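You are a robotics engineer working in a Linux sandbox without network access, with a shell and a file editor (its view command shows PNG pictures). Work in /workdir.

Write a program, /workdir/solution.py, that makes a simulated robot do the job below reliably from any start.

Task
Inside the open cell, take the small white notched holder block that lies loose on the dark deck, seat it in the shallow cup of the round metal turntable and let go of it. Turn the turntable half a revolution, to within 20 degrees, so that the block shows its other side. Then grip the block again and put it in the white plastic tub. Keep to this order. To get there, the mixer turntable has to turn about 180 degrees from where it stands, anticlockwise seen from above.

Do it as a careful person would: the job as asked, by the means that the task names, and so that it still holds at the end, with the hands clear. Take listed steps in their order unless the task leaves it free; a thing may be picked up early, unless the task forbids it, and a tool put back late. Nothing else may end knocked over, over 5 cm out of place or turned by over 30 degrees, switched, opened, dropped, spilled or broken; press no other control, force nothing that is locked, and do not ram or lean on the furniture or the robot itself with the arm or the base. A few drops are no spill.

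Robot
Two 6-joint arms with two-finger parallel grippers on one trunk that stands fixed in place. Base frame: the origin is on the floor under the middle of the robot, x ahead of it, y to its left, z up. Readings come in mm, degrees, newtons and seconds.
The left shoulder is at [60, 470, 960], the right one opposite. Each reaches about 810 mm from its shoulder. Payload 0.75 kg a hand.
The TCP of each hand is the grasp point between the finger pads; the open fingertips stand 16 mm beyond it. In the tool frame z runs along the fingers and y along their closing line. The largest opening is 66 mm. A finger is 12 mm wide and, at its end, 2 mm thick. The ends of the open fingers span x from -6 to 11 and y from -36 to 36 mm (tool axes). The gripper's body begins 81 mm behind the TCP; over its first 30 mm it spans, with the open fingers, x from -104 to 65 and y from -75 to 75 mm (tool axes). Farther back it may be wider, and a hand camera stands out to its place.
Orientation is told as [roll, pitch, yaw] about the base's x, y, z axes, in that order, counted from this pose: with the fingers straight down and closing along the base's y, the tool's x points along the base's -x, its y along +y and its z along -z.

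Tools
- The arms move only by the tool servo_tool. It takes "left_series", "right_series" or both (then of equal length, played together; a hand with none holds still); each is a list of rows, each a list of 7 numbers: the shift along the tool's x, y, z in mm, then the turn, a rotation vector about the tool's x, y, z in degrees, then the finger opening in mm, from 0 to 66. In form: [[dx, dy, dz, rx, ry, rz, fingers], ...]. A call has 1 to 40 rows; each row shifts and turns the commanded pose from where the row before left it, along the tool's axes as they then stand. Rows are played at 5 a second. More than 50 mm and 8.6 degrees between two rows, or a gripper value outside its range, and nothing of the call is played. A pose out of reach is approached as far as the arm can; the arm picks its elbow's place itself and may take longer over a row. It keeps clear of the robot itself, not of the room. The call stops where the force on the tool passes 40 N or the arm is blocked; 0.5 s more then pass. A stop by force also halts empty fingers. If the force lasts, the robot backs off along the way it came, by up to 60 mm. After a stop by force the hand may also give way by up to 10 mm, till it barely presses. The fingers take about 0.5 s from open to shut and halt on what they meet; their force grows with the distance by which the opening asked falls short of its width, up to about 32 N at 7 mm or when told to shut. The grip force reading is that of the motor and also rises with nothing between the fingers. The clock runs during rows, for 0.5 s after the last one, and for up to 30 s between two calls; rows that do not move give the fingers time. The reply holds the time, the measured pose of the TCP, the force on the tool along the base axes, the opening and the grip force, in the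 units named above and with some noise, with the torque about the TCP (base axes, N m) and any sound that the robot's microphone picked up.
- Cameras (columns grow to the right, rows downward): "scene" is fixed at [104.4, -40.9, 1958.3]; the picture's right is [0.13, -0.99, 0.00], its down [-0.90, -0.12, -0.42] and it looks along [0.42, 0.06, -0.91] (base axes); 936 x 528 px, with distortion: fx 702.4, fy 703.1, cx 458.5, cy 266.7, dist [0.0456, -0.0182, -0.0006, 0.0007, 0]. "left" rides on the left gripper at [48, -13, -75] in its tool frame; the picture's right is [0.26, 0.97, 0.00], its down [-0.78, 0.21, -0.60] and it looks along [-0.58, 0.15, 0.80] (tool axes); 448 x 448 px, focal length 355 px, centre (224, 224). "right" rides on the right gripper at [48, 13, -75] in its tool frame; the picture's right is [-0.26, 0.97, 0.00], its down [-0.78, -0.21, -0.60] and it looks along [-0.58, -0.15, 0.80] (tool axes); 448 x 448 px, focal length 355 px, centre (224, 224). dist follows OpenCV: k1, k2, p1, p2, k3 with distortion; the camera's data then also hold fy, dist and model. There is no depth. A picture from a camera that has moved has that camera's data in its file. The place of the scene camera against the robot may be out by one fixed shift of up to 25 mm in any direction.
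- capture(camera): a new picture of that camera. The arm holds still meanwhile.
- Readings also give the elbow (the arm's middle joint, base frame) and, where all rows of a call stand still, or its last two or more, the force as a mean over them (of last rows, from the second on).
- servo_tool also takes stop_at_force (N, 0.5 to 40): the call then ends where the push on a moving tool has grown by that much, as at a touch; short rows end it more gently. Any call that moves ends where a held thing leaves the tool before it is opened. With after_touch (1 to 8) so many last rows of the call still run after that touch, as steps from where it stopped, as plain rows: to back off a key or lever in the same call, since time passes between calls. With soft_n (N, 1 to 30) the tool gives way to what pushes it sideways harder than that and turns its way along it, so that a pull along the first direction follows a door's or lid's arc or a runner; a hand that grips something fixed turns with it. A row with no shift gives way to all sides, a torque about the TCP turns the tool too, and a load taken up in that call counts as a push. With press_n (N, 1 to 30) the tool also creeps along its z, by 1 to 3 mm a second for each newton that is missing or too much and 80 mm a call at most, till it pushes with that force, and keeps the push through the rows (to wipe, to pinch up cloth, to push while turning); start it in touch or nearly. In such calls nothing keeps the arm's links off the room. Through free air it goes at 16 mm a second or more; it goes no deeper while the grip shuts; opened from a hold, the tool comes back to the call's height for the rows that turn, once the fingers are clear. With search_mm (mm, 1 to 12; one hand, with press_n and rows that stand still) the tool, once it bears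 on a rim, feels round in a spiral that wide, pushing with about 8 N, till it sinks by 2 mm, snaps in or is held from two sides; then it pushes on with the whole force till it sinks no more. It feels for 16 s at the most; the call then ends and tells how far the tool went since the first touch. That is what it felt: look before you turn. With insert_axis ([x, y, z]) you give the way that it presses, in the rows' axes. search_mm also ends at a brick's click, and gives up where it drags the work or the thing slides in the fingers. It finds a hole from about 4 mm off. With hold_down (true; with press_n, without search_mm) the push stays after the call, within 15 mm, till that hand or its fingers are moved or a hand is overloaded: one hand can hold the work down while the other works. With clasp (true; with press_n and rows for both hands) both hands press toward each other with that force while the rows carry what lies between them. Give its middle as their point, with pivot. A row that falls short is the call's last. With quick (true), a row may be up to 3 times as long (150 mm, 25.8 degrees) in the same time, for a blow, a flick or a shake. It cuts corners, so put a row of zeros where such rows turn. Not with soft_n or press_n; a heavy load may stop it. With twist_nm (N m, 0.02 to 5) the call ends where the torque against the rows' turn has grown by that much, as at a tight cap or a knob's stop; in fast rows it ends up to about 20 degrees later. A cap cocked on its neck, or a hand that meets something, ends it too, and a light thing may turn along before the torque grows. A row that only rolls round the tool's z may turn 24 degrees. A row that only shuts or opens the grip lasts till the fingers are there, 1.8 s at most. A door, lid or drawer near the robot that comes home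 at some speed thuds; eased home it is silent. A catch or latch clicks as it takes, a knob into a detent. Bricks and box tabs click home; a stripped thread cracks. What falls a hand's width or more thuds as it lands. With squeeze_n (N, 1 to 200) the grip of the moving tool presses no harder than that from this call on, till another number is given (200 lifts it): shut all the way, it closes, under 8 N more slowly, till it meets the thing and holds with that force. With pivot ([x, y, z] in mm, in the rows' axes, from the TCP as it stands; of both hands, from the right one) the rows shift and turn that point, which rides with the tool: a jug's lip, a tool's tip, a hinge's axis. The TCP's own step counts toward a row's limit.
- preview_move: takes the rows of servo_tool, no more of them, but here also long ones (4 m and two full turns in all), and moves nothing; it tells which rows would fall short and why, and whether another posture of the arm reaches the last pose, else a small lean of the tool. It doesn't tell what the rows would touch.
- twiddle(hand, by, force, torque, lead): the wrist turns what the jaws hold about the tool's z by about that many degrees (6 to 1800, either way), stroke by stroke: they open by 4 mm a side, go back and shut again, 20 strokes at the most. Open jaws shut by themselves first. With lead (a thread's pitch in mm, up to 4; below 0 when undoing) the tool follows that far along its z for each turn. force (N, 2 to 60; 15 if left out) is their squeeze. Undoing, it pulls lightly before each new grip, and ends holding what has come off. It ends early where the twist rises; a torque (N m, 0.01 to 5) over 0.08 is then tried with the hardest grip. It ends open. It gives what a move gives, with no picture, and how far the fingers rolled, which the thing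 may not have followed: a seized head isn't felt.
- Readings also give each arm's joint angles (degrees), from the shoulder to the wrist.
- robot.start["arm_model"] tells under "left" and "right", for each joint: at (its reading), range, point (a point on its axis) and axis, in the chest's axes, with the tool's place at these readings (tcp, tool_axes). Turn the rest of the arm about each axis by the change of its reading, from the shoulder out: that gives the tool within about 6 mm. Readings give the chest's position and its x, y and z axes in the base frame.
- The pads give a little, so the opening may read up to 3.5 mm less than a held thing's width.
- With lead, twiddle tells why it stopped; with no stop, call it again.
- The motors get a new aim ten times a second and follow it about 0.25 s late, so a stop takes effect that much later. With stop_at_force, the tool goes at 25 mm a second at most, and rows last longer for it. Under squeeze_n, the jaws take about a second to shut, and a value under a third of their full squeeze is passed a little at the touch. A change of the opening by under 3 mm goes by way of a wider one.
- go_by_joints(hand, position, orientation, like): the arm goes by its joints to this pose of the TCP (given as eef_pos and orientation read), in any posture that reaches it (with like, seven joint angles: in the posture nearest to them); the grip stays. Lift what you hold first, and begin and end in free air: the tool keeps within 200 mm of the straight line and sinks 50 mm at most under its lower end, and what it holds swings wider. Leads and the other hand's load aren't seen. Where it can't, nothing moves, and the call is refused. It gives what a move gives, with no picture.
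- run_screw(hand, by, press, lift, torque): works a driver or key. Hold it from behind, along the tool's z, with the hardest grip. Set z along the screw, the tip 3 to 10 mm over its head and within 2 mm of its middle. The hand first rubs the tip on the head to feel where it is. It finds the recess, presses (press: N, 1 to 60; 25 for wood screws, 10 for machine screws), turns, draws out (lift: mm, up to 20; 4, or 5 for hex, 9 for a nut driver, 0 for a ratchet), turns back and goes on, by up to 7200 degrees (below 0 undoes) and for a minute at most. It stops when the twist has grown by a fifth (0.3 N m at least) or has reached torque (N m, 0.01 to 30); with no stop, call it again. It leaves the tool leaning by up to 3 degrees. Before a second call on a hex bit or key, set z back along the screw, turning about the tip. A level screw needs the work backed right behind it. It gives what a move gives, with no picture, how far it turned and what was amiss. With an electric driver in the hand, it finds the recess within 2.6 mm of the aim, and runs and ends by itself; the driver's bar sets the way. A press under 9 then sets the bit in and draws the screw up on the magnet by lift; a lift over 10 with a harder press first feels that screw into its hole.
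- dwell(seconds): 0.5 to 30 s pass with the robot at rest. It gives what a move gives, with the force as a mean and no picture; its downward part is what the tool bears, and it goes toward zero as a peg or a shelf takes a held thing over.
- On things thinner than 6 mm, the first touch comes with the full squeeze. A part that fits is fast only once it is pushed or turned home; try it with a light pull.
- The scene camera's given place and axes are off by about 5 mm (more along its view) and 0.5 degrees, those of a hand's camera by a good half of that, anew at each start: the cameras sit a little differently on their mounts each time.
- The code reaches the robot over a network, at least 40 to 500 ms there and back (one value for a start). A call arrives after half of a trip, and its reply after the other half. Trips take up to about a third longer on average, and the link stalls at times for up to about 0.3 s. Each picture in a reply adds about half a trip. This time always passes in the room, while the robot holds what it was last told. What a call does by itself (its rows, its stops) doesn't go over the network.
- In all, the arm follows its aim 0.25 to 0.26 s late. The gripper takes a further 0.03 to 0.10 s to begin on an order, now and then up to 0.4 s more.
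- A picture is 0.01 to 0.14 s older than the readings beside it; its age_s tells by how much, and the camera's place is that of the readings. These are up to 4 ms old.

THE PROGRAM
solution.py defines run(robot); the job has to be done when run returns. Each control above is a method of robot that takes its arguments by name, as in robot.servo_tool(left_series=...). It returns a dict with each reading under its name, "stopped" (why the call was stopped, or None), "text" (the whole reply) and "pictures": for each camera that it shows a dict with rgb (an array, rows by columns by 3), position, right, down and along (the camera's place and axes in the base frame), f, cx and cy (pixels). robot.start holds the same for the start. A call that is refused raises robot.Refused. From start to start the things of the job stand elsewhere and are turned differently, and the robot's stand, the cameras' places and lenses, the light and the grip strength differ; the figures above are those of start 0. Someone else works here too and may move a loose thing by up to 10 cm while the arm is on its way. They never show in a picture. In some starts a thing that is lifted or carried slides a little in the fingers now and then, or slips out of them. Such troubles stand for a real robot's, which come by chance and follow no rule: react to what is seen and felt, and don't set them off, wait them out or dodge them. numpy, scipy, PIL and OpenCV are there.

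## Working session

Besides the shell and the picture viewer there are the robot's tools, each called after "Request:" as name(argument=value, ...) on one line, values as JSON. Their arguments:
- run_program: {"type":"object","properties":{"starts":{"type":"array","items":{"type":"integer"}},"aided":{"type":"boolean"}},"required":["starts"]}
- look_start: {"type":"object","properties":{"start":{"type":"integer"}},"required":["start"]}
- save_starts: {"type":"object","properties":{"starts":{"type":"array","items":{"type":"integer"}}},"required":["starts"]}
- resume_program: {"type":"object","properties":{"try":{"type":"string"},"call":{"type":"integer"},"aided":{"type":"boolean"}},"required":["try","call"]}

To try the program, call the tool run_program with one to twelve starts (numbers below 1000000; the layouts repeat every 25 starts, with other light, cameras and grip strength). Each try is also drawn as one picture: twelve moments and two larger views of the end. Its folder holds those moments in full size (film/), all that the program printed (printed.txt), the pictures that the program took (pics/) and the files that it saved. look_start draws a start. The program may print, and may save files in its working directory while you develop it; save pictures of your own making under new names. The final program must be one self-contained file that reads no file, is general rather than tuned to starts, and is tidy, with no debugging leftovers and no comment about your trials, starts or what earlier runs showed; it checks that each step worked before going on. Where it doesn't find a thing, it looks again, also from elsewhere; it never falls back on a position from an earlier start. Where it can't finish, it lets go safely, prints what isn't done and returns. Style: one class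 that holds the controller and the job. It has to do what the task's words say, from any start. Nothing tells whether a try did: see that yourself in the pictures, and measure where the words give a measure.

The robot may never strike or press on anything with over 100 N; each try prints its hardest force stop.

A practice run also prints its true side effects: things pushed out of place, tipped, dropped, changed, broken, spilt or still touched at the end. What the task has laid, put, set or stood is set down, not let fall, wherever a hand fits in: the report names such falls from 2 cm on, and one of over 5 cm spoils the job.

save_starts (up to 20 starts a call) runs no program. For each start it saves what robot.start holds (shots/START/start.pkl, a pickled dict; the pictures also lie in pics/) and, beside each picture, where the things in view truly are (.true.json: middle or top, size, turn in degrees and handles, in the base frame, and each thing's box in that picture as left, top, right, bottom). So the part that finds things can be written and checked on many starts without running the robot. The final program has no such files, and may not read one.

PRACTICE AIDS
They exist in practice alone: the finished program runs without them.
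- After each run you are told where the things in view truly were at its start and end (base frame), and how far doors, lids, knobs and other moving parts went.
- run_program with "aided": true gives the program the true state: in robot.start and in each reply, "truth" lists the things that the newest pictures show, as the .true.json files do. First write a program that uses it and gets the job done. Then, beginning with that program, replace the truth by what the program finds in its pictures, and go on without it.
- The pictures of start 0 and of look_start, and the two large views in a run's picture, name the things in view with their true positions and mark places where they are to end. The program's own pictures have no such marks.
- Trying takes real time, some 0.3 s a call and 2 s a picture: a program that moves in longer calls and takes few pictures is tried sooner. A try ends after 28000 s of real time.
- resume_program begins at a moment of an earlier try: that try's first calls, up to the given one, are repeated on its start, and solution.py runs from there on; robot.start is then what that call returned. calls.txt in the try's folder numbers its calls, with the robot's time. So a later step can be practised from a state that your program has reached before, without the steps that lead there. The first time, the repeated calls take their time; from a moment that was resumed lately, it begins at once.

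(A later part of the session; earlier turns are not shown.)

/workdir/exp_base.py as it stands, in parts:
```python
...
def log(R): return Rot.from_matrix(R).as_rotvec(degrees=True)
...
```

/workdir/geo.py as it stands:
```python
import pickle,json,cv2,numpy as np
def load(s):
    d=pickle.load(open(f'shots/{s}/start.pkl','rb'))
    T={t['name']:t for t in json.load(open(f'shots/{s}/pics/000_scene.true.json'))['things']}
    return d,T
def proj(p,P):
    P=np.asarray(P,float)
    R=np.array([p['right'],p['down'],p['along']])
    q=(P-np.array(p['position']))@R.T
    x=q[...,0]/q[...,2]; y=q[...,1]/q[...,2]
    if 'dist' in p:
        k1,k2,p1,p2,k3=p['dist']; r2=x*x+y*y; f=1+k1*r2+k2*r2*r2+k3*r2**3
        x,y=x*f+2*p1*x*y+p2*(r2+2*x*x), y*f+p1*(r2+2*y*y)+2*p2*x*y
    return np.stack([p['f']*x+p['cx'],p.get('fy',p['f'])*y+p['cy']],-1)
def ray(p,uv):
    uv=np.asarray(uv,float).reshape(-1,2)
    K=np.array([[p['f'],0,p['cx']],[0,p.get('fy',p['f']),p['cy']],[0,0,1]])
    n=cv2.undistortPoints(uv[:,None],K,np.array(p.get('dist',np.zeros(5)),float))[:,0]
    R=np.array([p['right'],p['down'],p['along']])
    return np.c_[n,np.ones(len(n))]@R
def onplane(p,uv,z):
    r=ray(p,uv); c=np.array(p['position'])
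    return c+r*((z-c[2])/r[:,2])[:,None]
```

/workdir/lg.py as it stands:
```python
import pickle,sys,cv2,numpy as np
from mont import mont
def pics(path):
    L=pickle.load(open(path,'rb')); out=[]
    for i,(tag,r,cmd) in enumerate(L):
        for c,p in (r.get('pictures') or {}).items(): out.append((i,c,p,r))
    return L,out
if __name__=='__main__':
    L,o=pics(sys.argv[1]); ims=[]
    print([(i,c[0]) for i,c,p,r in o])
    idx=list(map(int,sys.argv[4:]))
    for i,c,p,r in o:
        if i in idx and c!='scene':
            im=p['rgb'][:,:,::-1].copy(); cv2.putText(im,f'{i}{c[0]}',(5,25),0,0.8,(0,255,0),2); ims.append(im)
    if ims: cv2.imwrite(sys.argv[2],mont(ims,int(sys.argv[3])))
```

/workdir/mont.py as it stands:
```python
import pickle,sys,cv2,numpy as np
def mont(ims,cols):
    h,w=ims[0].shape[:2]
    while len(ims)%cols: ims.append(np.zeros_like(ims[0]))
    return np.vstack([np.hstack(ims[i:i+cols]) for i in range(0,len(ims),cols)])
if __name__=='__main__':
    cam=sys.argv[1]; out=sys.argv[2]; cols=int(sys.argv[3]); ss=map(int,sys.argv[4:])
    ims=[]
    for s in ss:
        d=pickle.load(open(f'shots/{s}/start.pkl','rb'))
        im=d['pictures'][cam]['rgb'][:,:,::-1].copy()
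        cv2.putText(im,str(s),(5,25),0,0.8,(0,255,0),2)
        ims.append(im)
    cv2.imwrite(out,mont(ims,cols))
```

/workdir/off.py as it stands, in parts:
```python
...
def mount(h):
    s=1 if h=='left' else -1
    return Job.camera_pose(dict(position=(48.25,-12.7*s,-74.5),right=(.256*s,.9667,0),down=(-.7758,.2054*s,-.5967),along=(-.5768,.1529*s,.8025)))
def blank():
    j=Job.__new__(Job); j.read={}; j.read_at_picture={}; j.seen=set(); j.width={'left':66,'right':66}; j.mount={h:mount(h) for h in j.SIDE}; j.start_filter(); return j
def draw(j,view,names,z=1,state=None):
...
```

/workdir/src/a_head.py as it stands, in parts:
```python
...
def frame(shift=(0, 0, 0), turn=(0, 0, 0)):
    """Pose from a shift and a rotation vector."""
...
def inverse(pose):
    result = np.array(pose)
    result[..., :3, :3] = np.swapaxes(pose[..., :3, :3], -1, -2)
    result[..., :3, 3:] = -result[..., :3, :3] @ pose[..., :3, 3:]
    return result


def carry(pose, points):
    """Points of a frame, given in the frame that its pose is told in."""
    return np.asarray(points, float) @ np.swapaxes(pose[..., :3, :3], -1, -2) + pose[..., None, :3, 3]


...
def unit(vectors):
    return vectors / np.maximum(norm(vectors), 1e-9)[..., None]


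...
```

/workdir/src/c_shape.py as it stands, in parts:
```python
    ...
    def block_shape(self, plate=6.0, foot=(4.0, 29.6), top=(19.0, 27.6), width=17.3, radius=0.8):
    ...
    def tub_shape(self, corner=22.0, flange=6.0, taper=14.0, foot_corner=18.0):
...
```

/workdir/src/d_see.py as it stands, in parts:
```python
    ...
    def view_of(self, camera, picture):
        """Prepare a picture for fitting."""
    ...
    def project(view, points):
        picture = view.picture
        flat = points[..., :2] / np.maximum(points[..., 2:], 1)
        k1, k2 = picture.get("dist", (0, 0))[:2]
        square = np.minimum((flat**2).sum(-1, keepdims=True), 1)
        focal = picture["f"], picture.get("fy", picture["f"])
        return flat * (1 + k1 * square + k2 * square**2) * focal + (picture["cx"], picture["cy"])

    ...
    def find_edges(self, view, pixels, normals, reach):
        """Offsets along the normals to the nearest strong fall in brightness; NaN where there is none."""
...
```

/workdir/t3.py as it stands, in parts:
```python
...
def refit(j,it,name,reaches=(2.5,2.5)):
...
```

```bash
cd /workdir; cat > t4.py <<'E'
from t3 import *
name=sys.argv[1]
its=[it for it in pickle.load(open(f'its_{name}.pkl','rb')) if it.f.share>.55 and it.rel[2,3]<(250 if name=='block' else 420)]
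j=blank(); j.anchor={}
def mk(z):
    if name=='block':
        j.shape['block']=j.block_shape(z[0],(z[1],z[2]),(z[3],z[4]),z[5],abs(z[6]))
        j.BLOCK=np.array([60,z[7],z[8]]); j.shape['block']=j.block_shape(z[0],(z[1],z[2]),(z[3],z[4]),z[5],abs(z[6]))
    else: j.TUB=np.array([160,z[4],z[5]]); j.shape['tub']=j.tub_shape(*z[:4])
z=np.array([6,4,29.6,19,27.6,17.3,.8,35,32.] if name=='block' else [22,6,14,18.,110,88])
def cost(z):
    mk(z); return np.mean([refit(j,it,name,(2.5,))[1] for it in its])
for rnd in range(5):
    mk(z)
    for it in its: it.rel=refit(j,it,name,(6,4,3,2.5,2.5))[0]
    c=cost(z); st=[1.,.7,.4,.25,.15][rnd]*(1 if name=='block' else 2)
    for k in list(range(len(z)))*2:
        for s in (1,-1):
            moved=False
            while True:
                y=z.copy(); y[k]+=s*st; cy=cost(y)
                if cy<c: z,c,moved=y,cy,True
                else: break
            if moved: break
    print(name,len(its),z,round(c,3),flush=True)
mk(z); ims=[]
for it in its[::max(1,len(its)//6)][:6]:
    it.rel=refit(j,it,name)[0]; im=draw(j,it.v,[name],3 if name=='block' else 1.3,state=0)
    if name=='block':
        c=(j.project(it.v,it.rel[:3,3])*3).astype(int); im=cv2.getRectSubPix(im,(500,500),(float(c[0]),float(c[1])))
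    ims.append(im)
cv2.imwrite(f'v/{name}.png',mont(ims,3))
E
(python3 t4.py block & python3 t4.py tub; wait)
```

```text
tub 27 [ 28.   6.  16.  18. 110.  88.] 0.784
tub 27 [ 28.    7.4  17.4  18.  111.4  88. ] 0.67
block 35 [10.   4.  30.6 19.  26.6 17.3  1.8 35.  32. ] 0.585
tub 27 [ 28.8   6.6  17.4  18.8 112.2  88. ] 0.573
tub 27 [ 28.8   6.6  17.9  18.8 111.7  88. ] 0.568
tub 27 [ 28.5   6.6  17.6  18.2 111.7  87.7] 0.56
block 35 [10.   4.  29.9 19.  26.6 17.3  1.1 35.  31.3] 0.432
block 35 [10.   4.  29.9 18.6 26.6 17.3  0.7 34.6 30.9] 0.377
block 35 [10.    4.25 29.9  18.6  26.6  17.3   0.7  34.6  30.9 ] 0.371
block 35 [10.15  4.25 29.9  18.75 26.45 17.3   0.85 34.6  31.05] 0.367
```

View /workdir/v/tub.png

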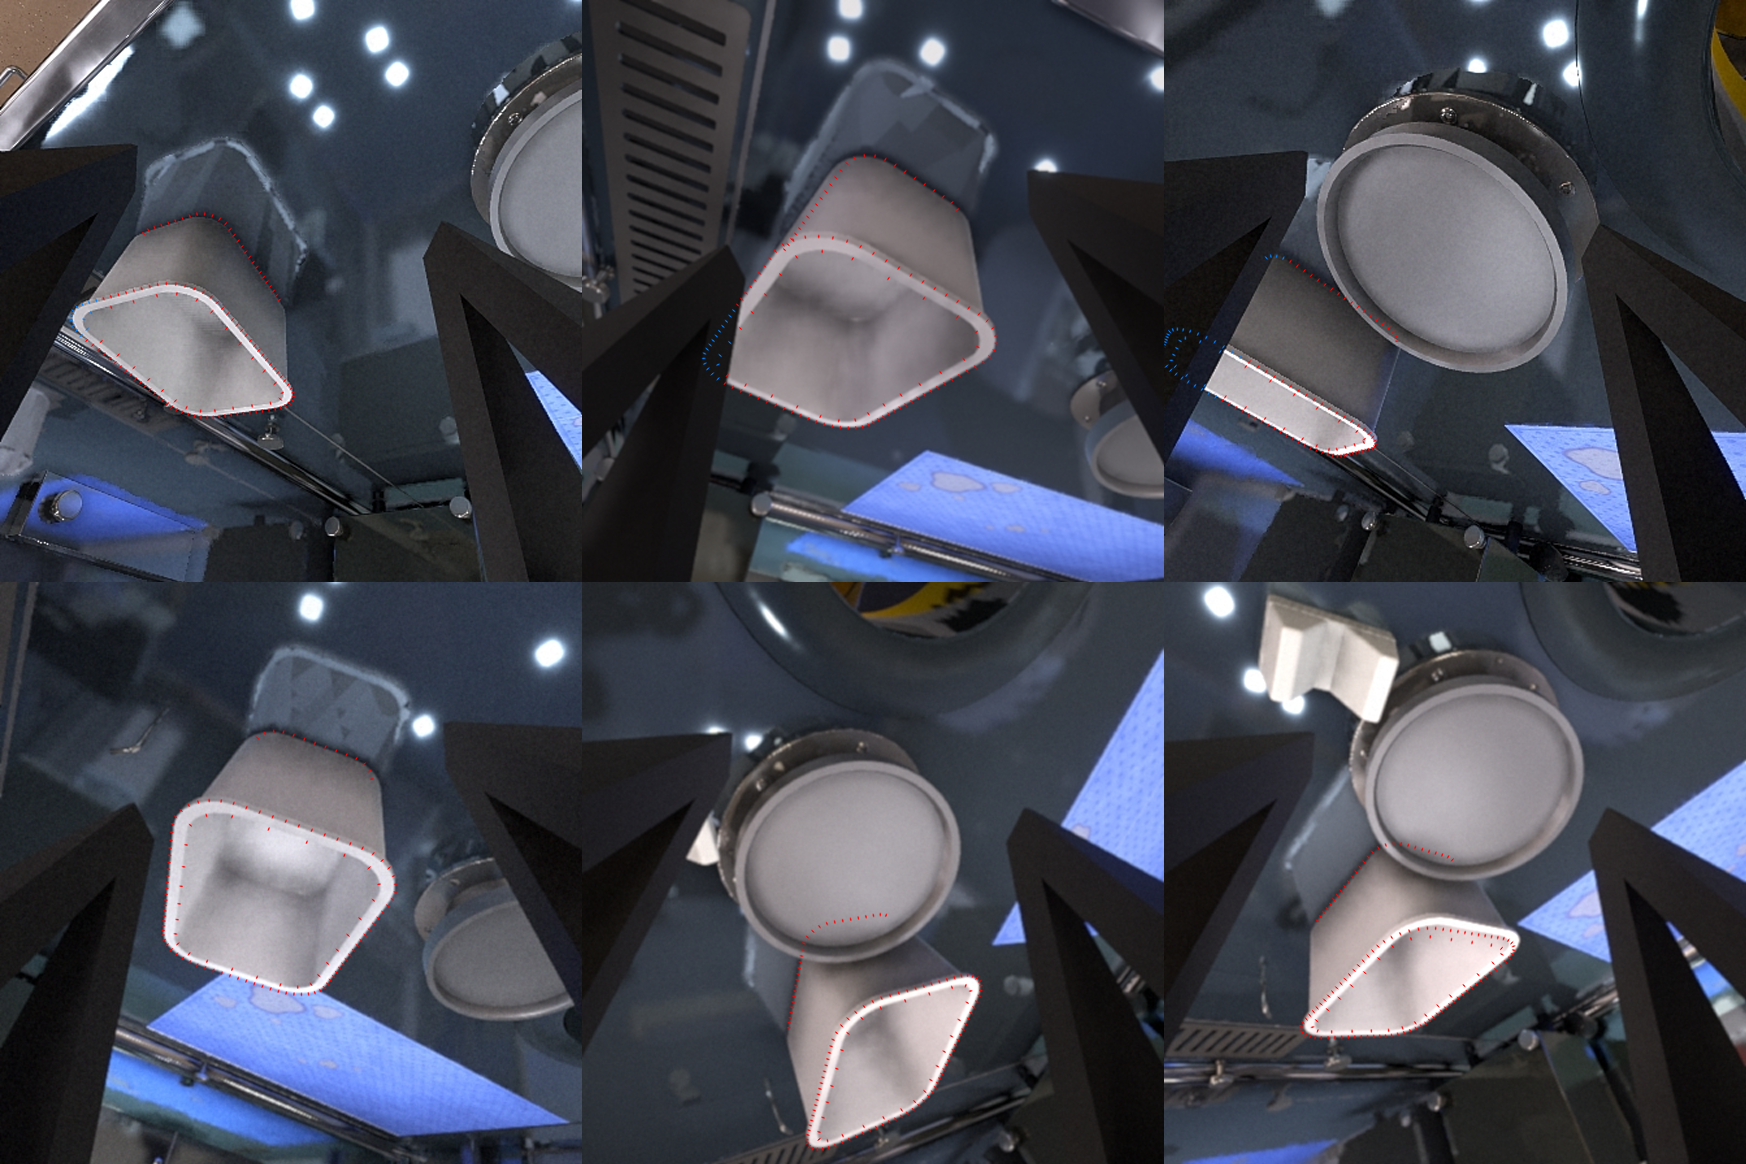

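```bash
cd /workdir; cat > t1.py <<'E'
from off import *
L,o=pics('runs/003_start0/log.pkl'); D={i:p for i,c,p,r in o}
L2,o2=pics('runs/005_start17/log.pkl'); D2={i:p for i,c,p,r in o2}
def cr(p,x,y,w=180): return cv2.resize(p['rgb'][y:y+w,x:x+w,::-1],(540,540),interpolation=cv2.INTER_CUBIC)
ims=[cr(D[41],90,100),cr(D2[100],120,130),cr(D2[104],120,130)]
for s,h in ((3,'left'),(7,'left'),(17,'right')):
    im=load(s)[0]['pictures'][h]['rgb'][:,:,::-1]; ims.append(cv2.resize((255*(im/255.)**.5).astype(np.uint8),(540,540)))
cv2.imwrite('v/a.png',mont(ims,3))
E
python3 t1.py
```

```text
(no output)
```

View /workdir/v/a.png

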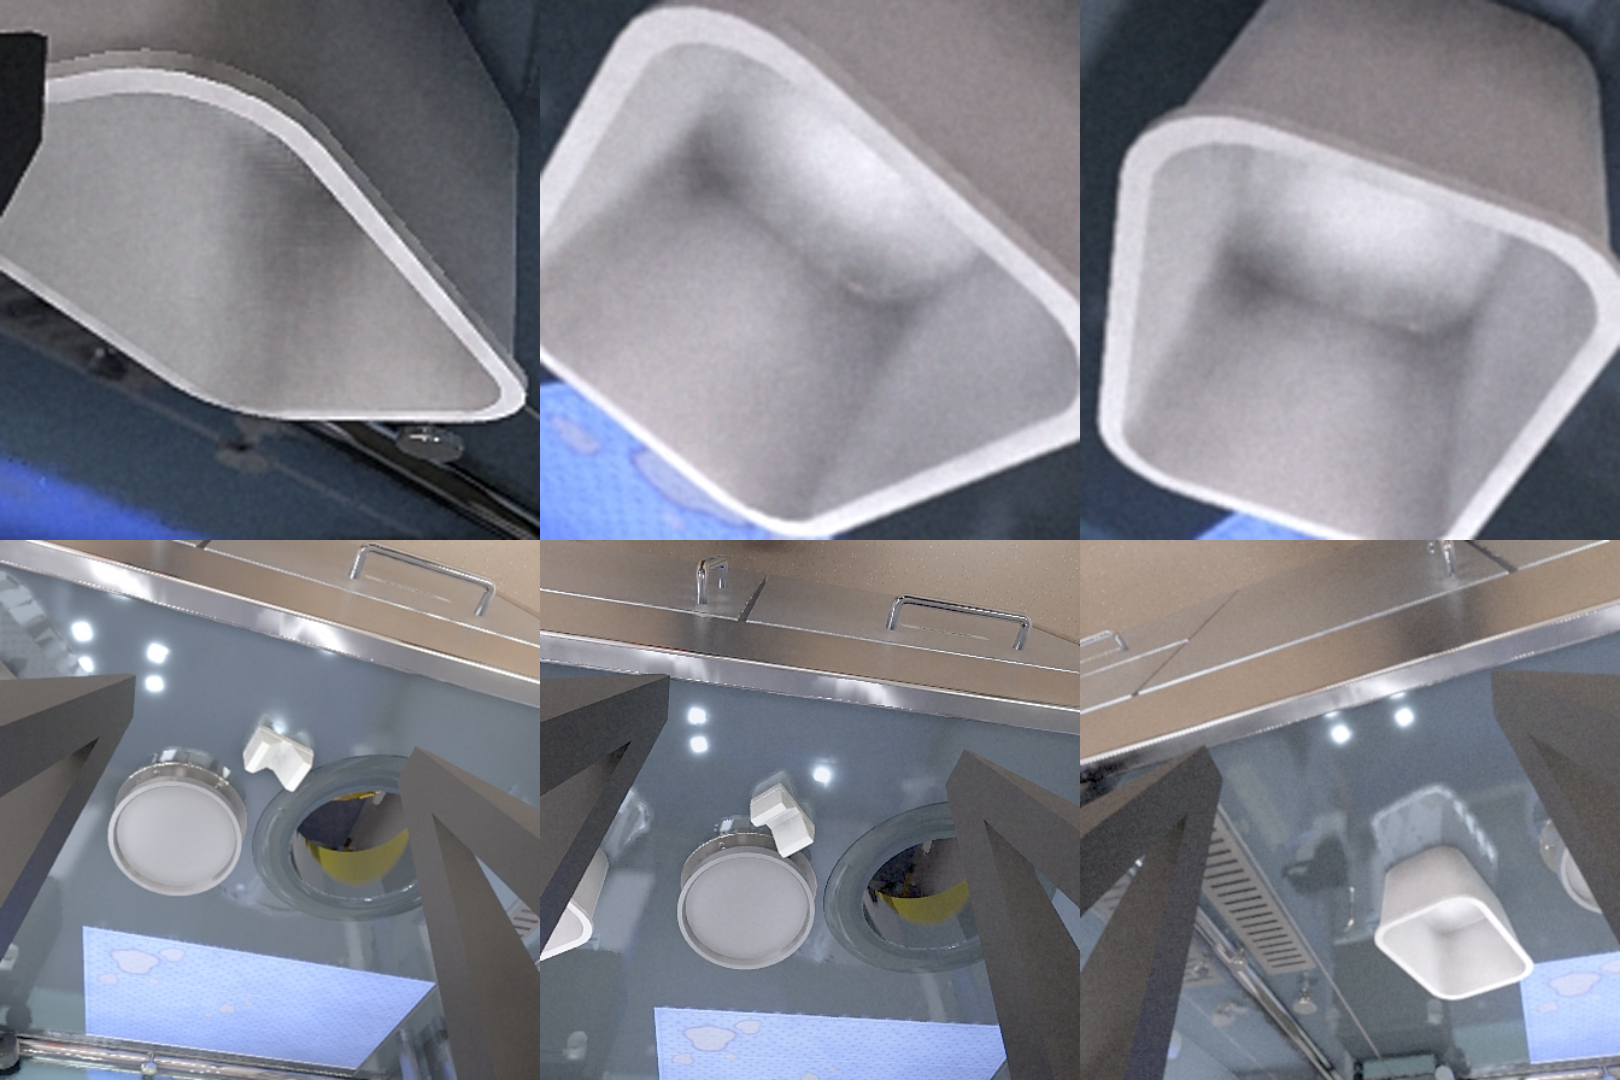

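```bash
cd /workdir; cat > t5.py <<'E'
from off import *
from scipy.optimize import least_squares
from scipy.sparse import lil_matrix
j=blank(); its=[]; keys={}
def add(key,h,p,g):
    v=j.view_of(h,p); its.append(SimpleNamespace(k=keys.setdefault((key,h),len(keys)),h=h,v=v,g=g))
for s in range(40):
    if s in (0,12,17): continue
    add(s,'left',load(s)[0]['pictures']['left'],66)
    if s in (37,23,10,18,35): add(s,'right',load(s)[0]['pictures']['right'],66)
for s in (0,17,12):
    L,o=pics(f'runs/005_start{s}/log.pkl')
    for i,c,p,r in o:
        if c!='scene' and i>0 and (26<=i<=36 or c=='right' and i%4<2): add(s,c,p,L[i-1][1][c+'_grip_width'])
z0=np.array([9.6,-0.6,0,16, -15,0, 9.6,2,19,17.]); zs=np.array([5,5,2,.3,9,.1,.5,2,9,9])
def model(z,g):
    A=np.array([z[0],z[2],z[3]]);B=np.array([z[1],z[2],z[3]]);C=np.array([z[4],z[2]+z[5],-50]);O=np.array([z[0]+z[6]-9.6,z[7],z[3]]);E=np.array([z[8],z[9],-30])
    P=[];T=[];ids=[]
    for s in (1,-1):
        for k,(a,b,n) in enumerate(((A,B,8),(B,C,25),(E,O,20))):
            t=np.linspace(.15,.85,n)[:,None] if k==0 else np.linspace(.03,.97,n)[:,None]
            P.append((a+(b-a)*t+[0,g/2,0])*[1,s,1]); T.append(np.tile(unit(b-a)*[1,s,1]*s,(n,1))); ids+=[k]*n
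    return np.vstack(P),np.vstack(T),np.array(ids)
def px(it,z,m):
    P,T,ids=model(z,it.g); C=inverse(j.mount[it.h]@frame(m[:3],m[3:])); u=j.project(it.v,carry(C,P)); t=unit(j.project(it.v,carry(C,P+.1*T))-u)
    return u,t[:,::-1]*(-1,1),ids
M=np.zeros((len(keys),6)); z=z0.copy(); ms=np.array([2,2,3,.4,.4,.4])
for reach in (20,20,12,8,5,3,3):
    for it in its:
        u,n,ids=px(it,z,M[it.k]); 
        if reach==20 and it is its[0]: print(u[3],n[3],u[20],n[20])
        m,c=j.find_edges(it.v,u,n,reach); it.ok=np.isfinite(m)&(c>3); it.t=(u+n*m[:,None])[it.ok]; it.n=n[it.ok]; it.c=c[it.ok]; it.ids=ids[it.ok]
    def f(x):
        z=x[:10]; M=x[10:].reshape(-1,6)
        r=np.concatenate([((px(it,z,M[it.k])[0][it.ok]-it.t)*it.n).sum(1) for it in its]); s=reach/5
        return np.r_[np.sign(r)*s*np.sqrt(np.log1p((r/s)**2)),(M/ms).ravel()*.7,(z-z0)/zs]
    ns=[it.ok.sum() for it in its]; S=lil_matrix((sum(ns)+M.size+10,10+M.size)); S[:sum(ns),:10]=1; o=0
    for it,n in zip(its,ns): S[o:o+n,10+6*it.k:16+6*it.k]=1; o+=n
    for i in range(M.size): S[o+i,10+i]=1
    for i in range(10): S[o+M.size+i,i]=1
    r=least_squares(f,np.r_[z,M.ravel()],jac_sparsity=S,x_scale='jac',max_nfev=12); z=r.x[:10]; M=r.x[10:].reshape(-1,6)
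    ids=np.concatenate([it.ids for it in its])
    print(reach,z,np.mean(ns),[np.median(abs(r.fun[:o][ids==k])).round(2) for k in range(3)],'mean',M.mean(0),'sd',M.std(0))
for k in keys:
    if k[0] in (0,12,17): print(k,M[keys[k]])
E
python3 t5.py
```

```text
[336.33 186.43] [-0.89 -0.46] [347.82 301.05] [-0.98  0.19]
20 [ 11.81  -2.95   0.24  18.64 -16.93   0.68   8.34   2.13  20.88  18.29] 31.85333333333333 [np.float64(1.99), np.float64(2.98), np.float64(2.6)] mean [ 0.95  1.33 -3.11  0.12 -0.44 -0.06] sd [2.99 3.65 5.92 1.82 1.44 1.75]
[331.56 187.07] [-0.88 -0.48] [338.29 307.03] [-0.98  0.18]
20 [  8.83  -4.28  -0.03  18.86 -16.6    0.5    9.38   7.19  25.52  14.43] 39.653333333333336 [np.float64(2.74), np.float64(3.33), np.float64(1.98)] mean [ 1.2   1.51 -3.27  0.06 -0.63 -0.13] sd [3.57 5.87 7.55 2.73 1.79 2.06]
12 [  8.92  -3.66  -0.32  17.27 -14.64   0.33   9.79   8.32  27.34   6.66] 35.8 [np.float64(1.74), np.float64(2.21), np.float64(0.58)] mean [ 1.09  1.92 -4.43  0.06 -0.43 -0.04] sd [2.72 4.01 7.47 1.44 1.25 1.91]
8 [  9.27  -3.62  -0.56  17.2  -14.42   0.33   9.69   8.74  27.65   4.66] 34.81333333333333 [np.float64(1.31), np.float64(1.39), np.float64(0.29)] mean [ 0.83  1.55 -3.55  0.04 -0.28  0.03] sd [2.32 3.9  7.67 1.4  0.98 1.72]
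5 [  9.97  -3.03  -1.33  16.61 -13.39   0.22   9.61   8.82  28.1    0.94] 30.84 [np.float64(0.96), np.float64(0.88), np.float64(0.22)] mean [ 1.    1.09 -2.13  0.03 -0.23  0.15] sd [2.02 3.5  6.8  1.05 0.7  1.46]
3 [ 10.66  -2.11  -2.16  16.15 -12.16   0.12   9.63   7.55  28.71  -1.26] 27.52 [np.float64(0.67), np.float64(0.58), np.float64(0.17)] mean [ 0.92  0.49 -0.36  0.04 -0.11  0.1 ] sd [1.86 3.04 6.19 0.93 0.51 1.06]
3 [ 10.8   -2.19  -2.16  16.16 -12.29   0.14   9.61   7.14  28.85  -1.36] 26.893333333333334 [np.float64(0.52), np.float64(0.56), np.float64(0.16)] mean [ 0.9   0.44 -0.25  0.04 -0.1   0.11] sd [1.82 2.99 6.01 0.91 0.46 1.05]
(0, 'left') [ 2.2  -4.82  9.83  0.18 -0.36 -0.31]
(0, 'right') [-2.66 -5.13  1.17  0.14  0.7   1.16]
(17, 'left') [ 3.16 -5.87 10.2   0.73 -0.96 -0.38]
(17, 'right') [ 1.08 -0.4   1.21 -0.2   0.41  1.98]
(12, 'left') [ 0.31 -2.74 -5.01 -1.23  0.69  0.03]
(12, 'right') [-1.34 -2.61 -1.36 -1.25 -0.15 -0.17]
```

```bash
cd /workdir; sed -i 's/unit(b-a)\*\[1,s,1\]\*s/unit(a-b)*[1,s,1]*s/' t5.py; cat >> t5.py <<'E'
ims=[]
for it in [its[k] for k in (3,8,20,45,50,60)]:
    im=cv2.resize((255*(it.v.picture['rgb'][:,:,::-1]/255.)**.5).astype(np.uint8),None,fx=1.2,fy=1.2); u,n,ids=px(it,z,M[it.k])
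    for p,q,ok in zip(u,n,it.ok):
        if abs(p).max()<2000: a=(p+.5)*1.2-.5; cv2.line(im,tuple((a*16).astype(int).tolist()),tuple(((a+q*4)*16).astype(int).tolist()),(0,0,255) if ok else (255,128,0),1,cv2.LINE_AA,4)
    ims.append(im)
cv2.imwrite('v/a.png',mont(ims,3))
E
python3 t5.py
```

```text
[336.33 186.43] [0.89 0.46] [347.82 301.05] [ 0.98 -0.19]
20 [  6.8   -1.68   0.46  17.83 -19.82   3.13  11.7    1.37  18.75  19.65] 82.70666666666666 [np.float64(0.57), np.float64(0.63), np.float64(0.65)] mean [ 1.2   0.56 -1.43  0.2  -0.72  0.02] sd [3.31 2.6  3.35 1.43 1.55 0.95]
[330.71 194.89] [0.88 0.47] [345.51 314.26] [ 0.98 -0.2 ]
20 [  8.11  -1.78   0.69  16.02 -20.38   4.08  10.24   2.03  19.11  18.87] 81.64 [np.float64(0.35), np.float64(0.45), np.float64(0.53)] mean [ 1.17  1.6  -4.08  0.04 -0.68  0.11] sd [3.49 2.56 3.75 1.1  1.63 1.06]
12 [  8.82  -2.06   0.93  15.81 -18.51   3.06   9.41   1.65  19.05  17.96] 80.64 [np.float64(0.25), np.float64(0.25), np.float64(0.3)] mean [ 1.53  2.16 -4.86  0.11 -0.86  0.07] sd [2.99 2.5  3.83 0.63 1.39 1.06]
8 [  8.52  -2.38   1.07  16.49 -17.53   2.29   9.49   1.32  18.96  17.82] 80.78666666666666 [np.float64(0.21), np.float64(0.2), np.float64(0.28)] mean [ 1.58  2.11 -4.43  0.19 -0.92 -0.04] sd [2.56 2.38 3.76 0.5  1.18 0.85]
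5 [  8.29  -2.48   0.97  16.79 -16.33   1.56   9.58   1.12  18.93  17.64] 78.10666666666667 [np.float64(0.18), np.float64(0.17), np.float64(0.26)] mean [ 1.6   1.9  -3.58  0.25 -0.95 -0.19] sd [2.26 2.16 3.64 0.31 1.09 0.64]
3 [  8.29  -2.55   0.92  16.89 -15.68   1.17   9.54   0.94  18.9   17.37] 75.49333333333334 [np.float64(0.15), np.float64(0.15), np.float64(0.23)] mean [ 1.47  1.75 -3.07  0.28 -0.89 -0.32] sd [2.19 1.89 3.36 0.28 1.05 0.44]
3 [  8.24  -2.47   0.82  16.89 -15.62   1.17   9.6    0.92  18.88  17.48] 75.64 [np.float64(0.14), np.float64(0.15), np.float64(0.24)] mean [ 1.55  1.71 -2.86  0.29 -0.93 -0.29] sd [2.21 1.92 3.41 0.28 1.06 0.44]
(0, 'left') [ 3.39  2.75 -1.25  0.07 -1.33 -0.14]
(0, 'right') [-4.48 -0.93 -2.25  0.81  1.69  0.5 ]
(17, 'left') [ 3.67  2.97 -5.7   0.2  -1.38 -0.15]
(17, 'right') [-2.73  2.1   0.46 -0.31  1.53  0.75]
(12, 'left') [ 2.95  2.9  -4.77  0.32 -1.73 -0.56]
(12, 'right') [-3.94 -2.61  2.63  0.11  1.42  0.29]
```

View /workdir/v/a.png

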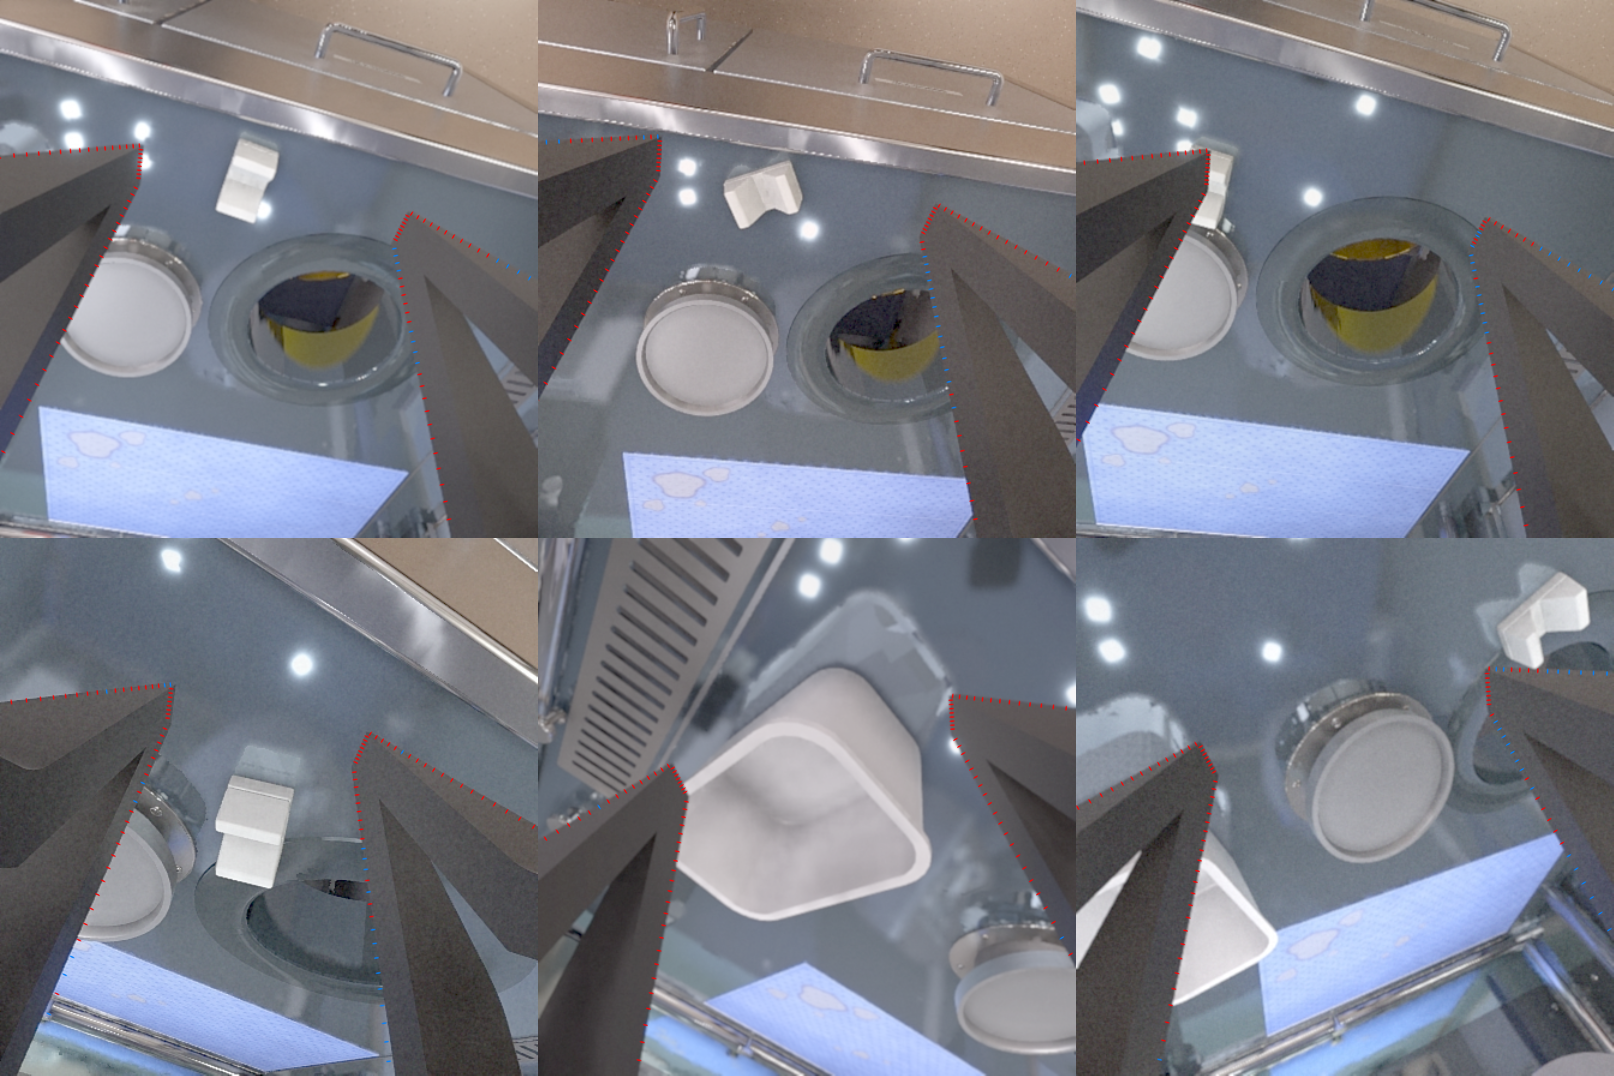

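```bash
cd /workdir; python3 - <<'E'
s=open('t5.py').read()
a=s.index('z0=np.array'); b=s.index('def px(')
s=s[:a]+'''z0=np.array([9.6,-0.6,0,16, -15,0, 9.6,2,19,17.,0]); zs=np.array([3,3,1,.3,5,.3,.5,2,3,9,.5]); z0=np.r_[z0,0*z0]; zs=np.r_[zs,float(sys.argv[1])*np.array([1,1,1,.1,1,1,1,1,1,1,1])]; NZ=len(z0)
def model(zz,g,h):
    P=[];T=[];ids=[]
    for s in (1,-1):
        z=zz[:11]+zz[11:]*s*(1 if h=='left' else -1)
        A=np.array([z[0],z[2],z[3]]);B=np.array([z[1],z[2]+z[10],z[3]]);C=np.array([z[4],z[2]+z[5],-50]);O=np.array([z[0]+z[6]-9.6,z[7],z[3]]);E=np.array([z[8],z[9],-30])
        for k,(a,b,n) in enumerate(((A,B,8),(B,C,25),(E,O,20))):
            t=np.linspace(.15,.85,n)[:,None] if k==0 else np.linspace(.03,.97,n)[:,None]
            P.append((a+(b-a)*t+[0,g/2,0])*[1,s,1]); T.append(np.tile(unit(a-b)*[1,s,1]*s,(n,1))); ids+=[k]*n
    return np.vstack(P),np.vstack(T),np.array(ids)
'''+s[b:]
s=s.replace('model(z,it.g)','model(z,it.g,it.h)').replace('from off import *','from off import *\nimport sys')
a=s.index('    def f(x):'); b=s.index("for k in keys:")
s=s[:a]+'''    R=lambda it,z,m:((px(it,z,m)[0][it.ok]-it.t)*it.n).sum(1)
    for rep in range(3):
        pr=np.r_[1/zs,np.tile(1/ms,len(M))]**2; A=np.diag(pr); b=-pr*np.r_[z-z0,M.ravel()]; rs=[]
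        for it in its:
            m=M[it.k]; r=R(it,z,m); J=np.array([R(it,z+d[:NZ],m+d[NZ:])-r for d in np.eye(NZ+6)*.01]).T/.01; rs.append(r)
            w=1/(1+(r*5/reach)**2)/.4**2; ix=np.r_[:NZ,NZ+6*it.k:NZ+6*it.k+6]; A[np.ix_(ix,ix)]+=J.T*w@J; b[ix]-=J.T*w@r
        d=np.linalg.solve(A,b); z=z+d[:NZ]; M=M+d[NZ:].reshape(-1,6)
    ids=np.concatenate([it.ids for it in its]); rs=np.concatenate(rs)
print(z[:11],z[11:],len(rs)/len(its),[float(np.median(abs(rs[ids==k])).round(2)) for k in range(3)])
for h in j.SIDE: m=M[[keys[k] for k in keys if k[1]==h]]; print(h,'mean',m.mean(0),'sd',m.std(0))
'''+s[b:s.index('ims=[]')]
s=s.replace("if reach==20 and it is its[0]: print(u[3],n[3],u[20],n[20])","")
open('t6.py','w').write(s)
E
(python3 t6.py 0.01 > /tmp/o1 & python3 t6.py 1.5 >/tmp/o2; wait); cat /tmp/o1 /tmp/o2
```

```text
[  8.79  -1.24  -0.03  16.16 -25.24   6.65   9.5    1.7   17.84  22.09  -0.06] [-0.02  0.    0.01 -0.    0.01  0.01 -0.02 -0.01 -0.01 -0.    0.01] 70.4 [0.12, 0.1, 0.11]
left mean [-0.03  0.48 -1.85 -0.08 -0.14  0.16] sd [2.35 1.93 3.68 0.4  0.87 0.65]
right mean [ 0.44  0.05 -0.08  0.36 -0.11  0.23] sd [1.9  3.1  2.06 0.9  0.27 0.46]
(0, 'left') [ 0.64  1.11  0.53 -0.26  0.12  0.22]
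(0, 'right') [-1.84 -2.7  -0.69  0.34  0.3   0.17]
(17, 'left') [ 0.8   0.97 -3.99 -0.35  0.09  0.2 ]
(17, 'right') [ 0.1   1.07  2.13 -0.34  0.    0.26]
(12, 'left') [-0.2   1.14 -3.05 -0.1  -0.11 -0.2 ]
(12, 'right') [-1.16 -4.    4.2  -0.13 -0.13 -0.07]
[  9.05  -1.12  -0.04  16.3  -25.08   6.58   9.35   1.42  18.17  21.48  -0.07] [-1.74  0.18  0.1  -0.18  0.56 -0.1   2.07 -0.51  0.57 -1.22  0.11] 69.86666666666666 [0.14, 0.1, 0.12]
left mean [ 0.25  0.53 -1.9  -0.08 -0.13  0.2 ] sd [2.61 2.07 3.98 0.34 1.04 0.74]
right mean [ 0.8   0.56 -0.94  0.19 -0.38  0.39] sd [1.82 2.72 3.35 0.78 0.32 0.39]
(0, 'left') [ 0.32  0.83  0.64 -0.34  0.44  0.05]
(0, 'right') [-1.75 -2.96 -0.59  0.26  0.11  0.28]
(17, 'left') [ 0.42  0.69 -3.88 -0.43  0.43  0.04]
(17, 'right') [ 0.32  0.74  2.24 -0.45 -0.26  0.43]
(12, 'left') [-0.52  0.85 -2.94 -0.19  0.2  -0.36]
(12, 'right') [-1.18 -4.25  4.29 -0.22 -0.26  0.05]
```

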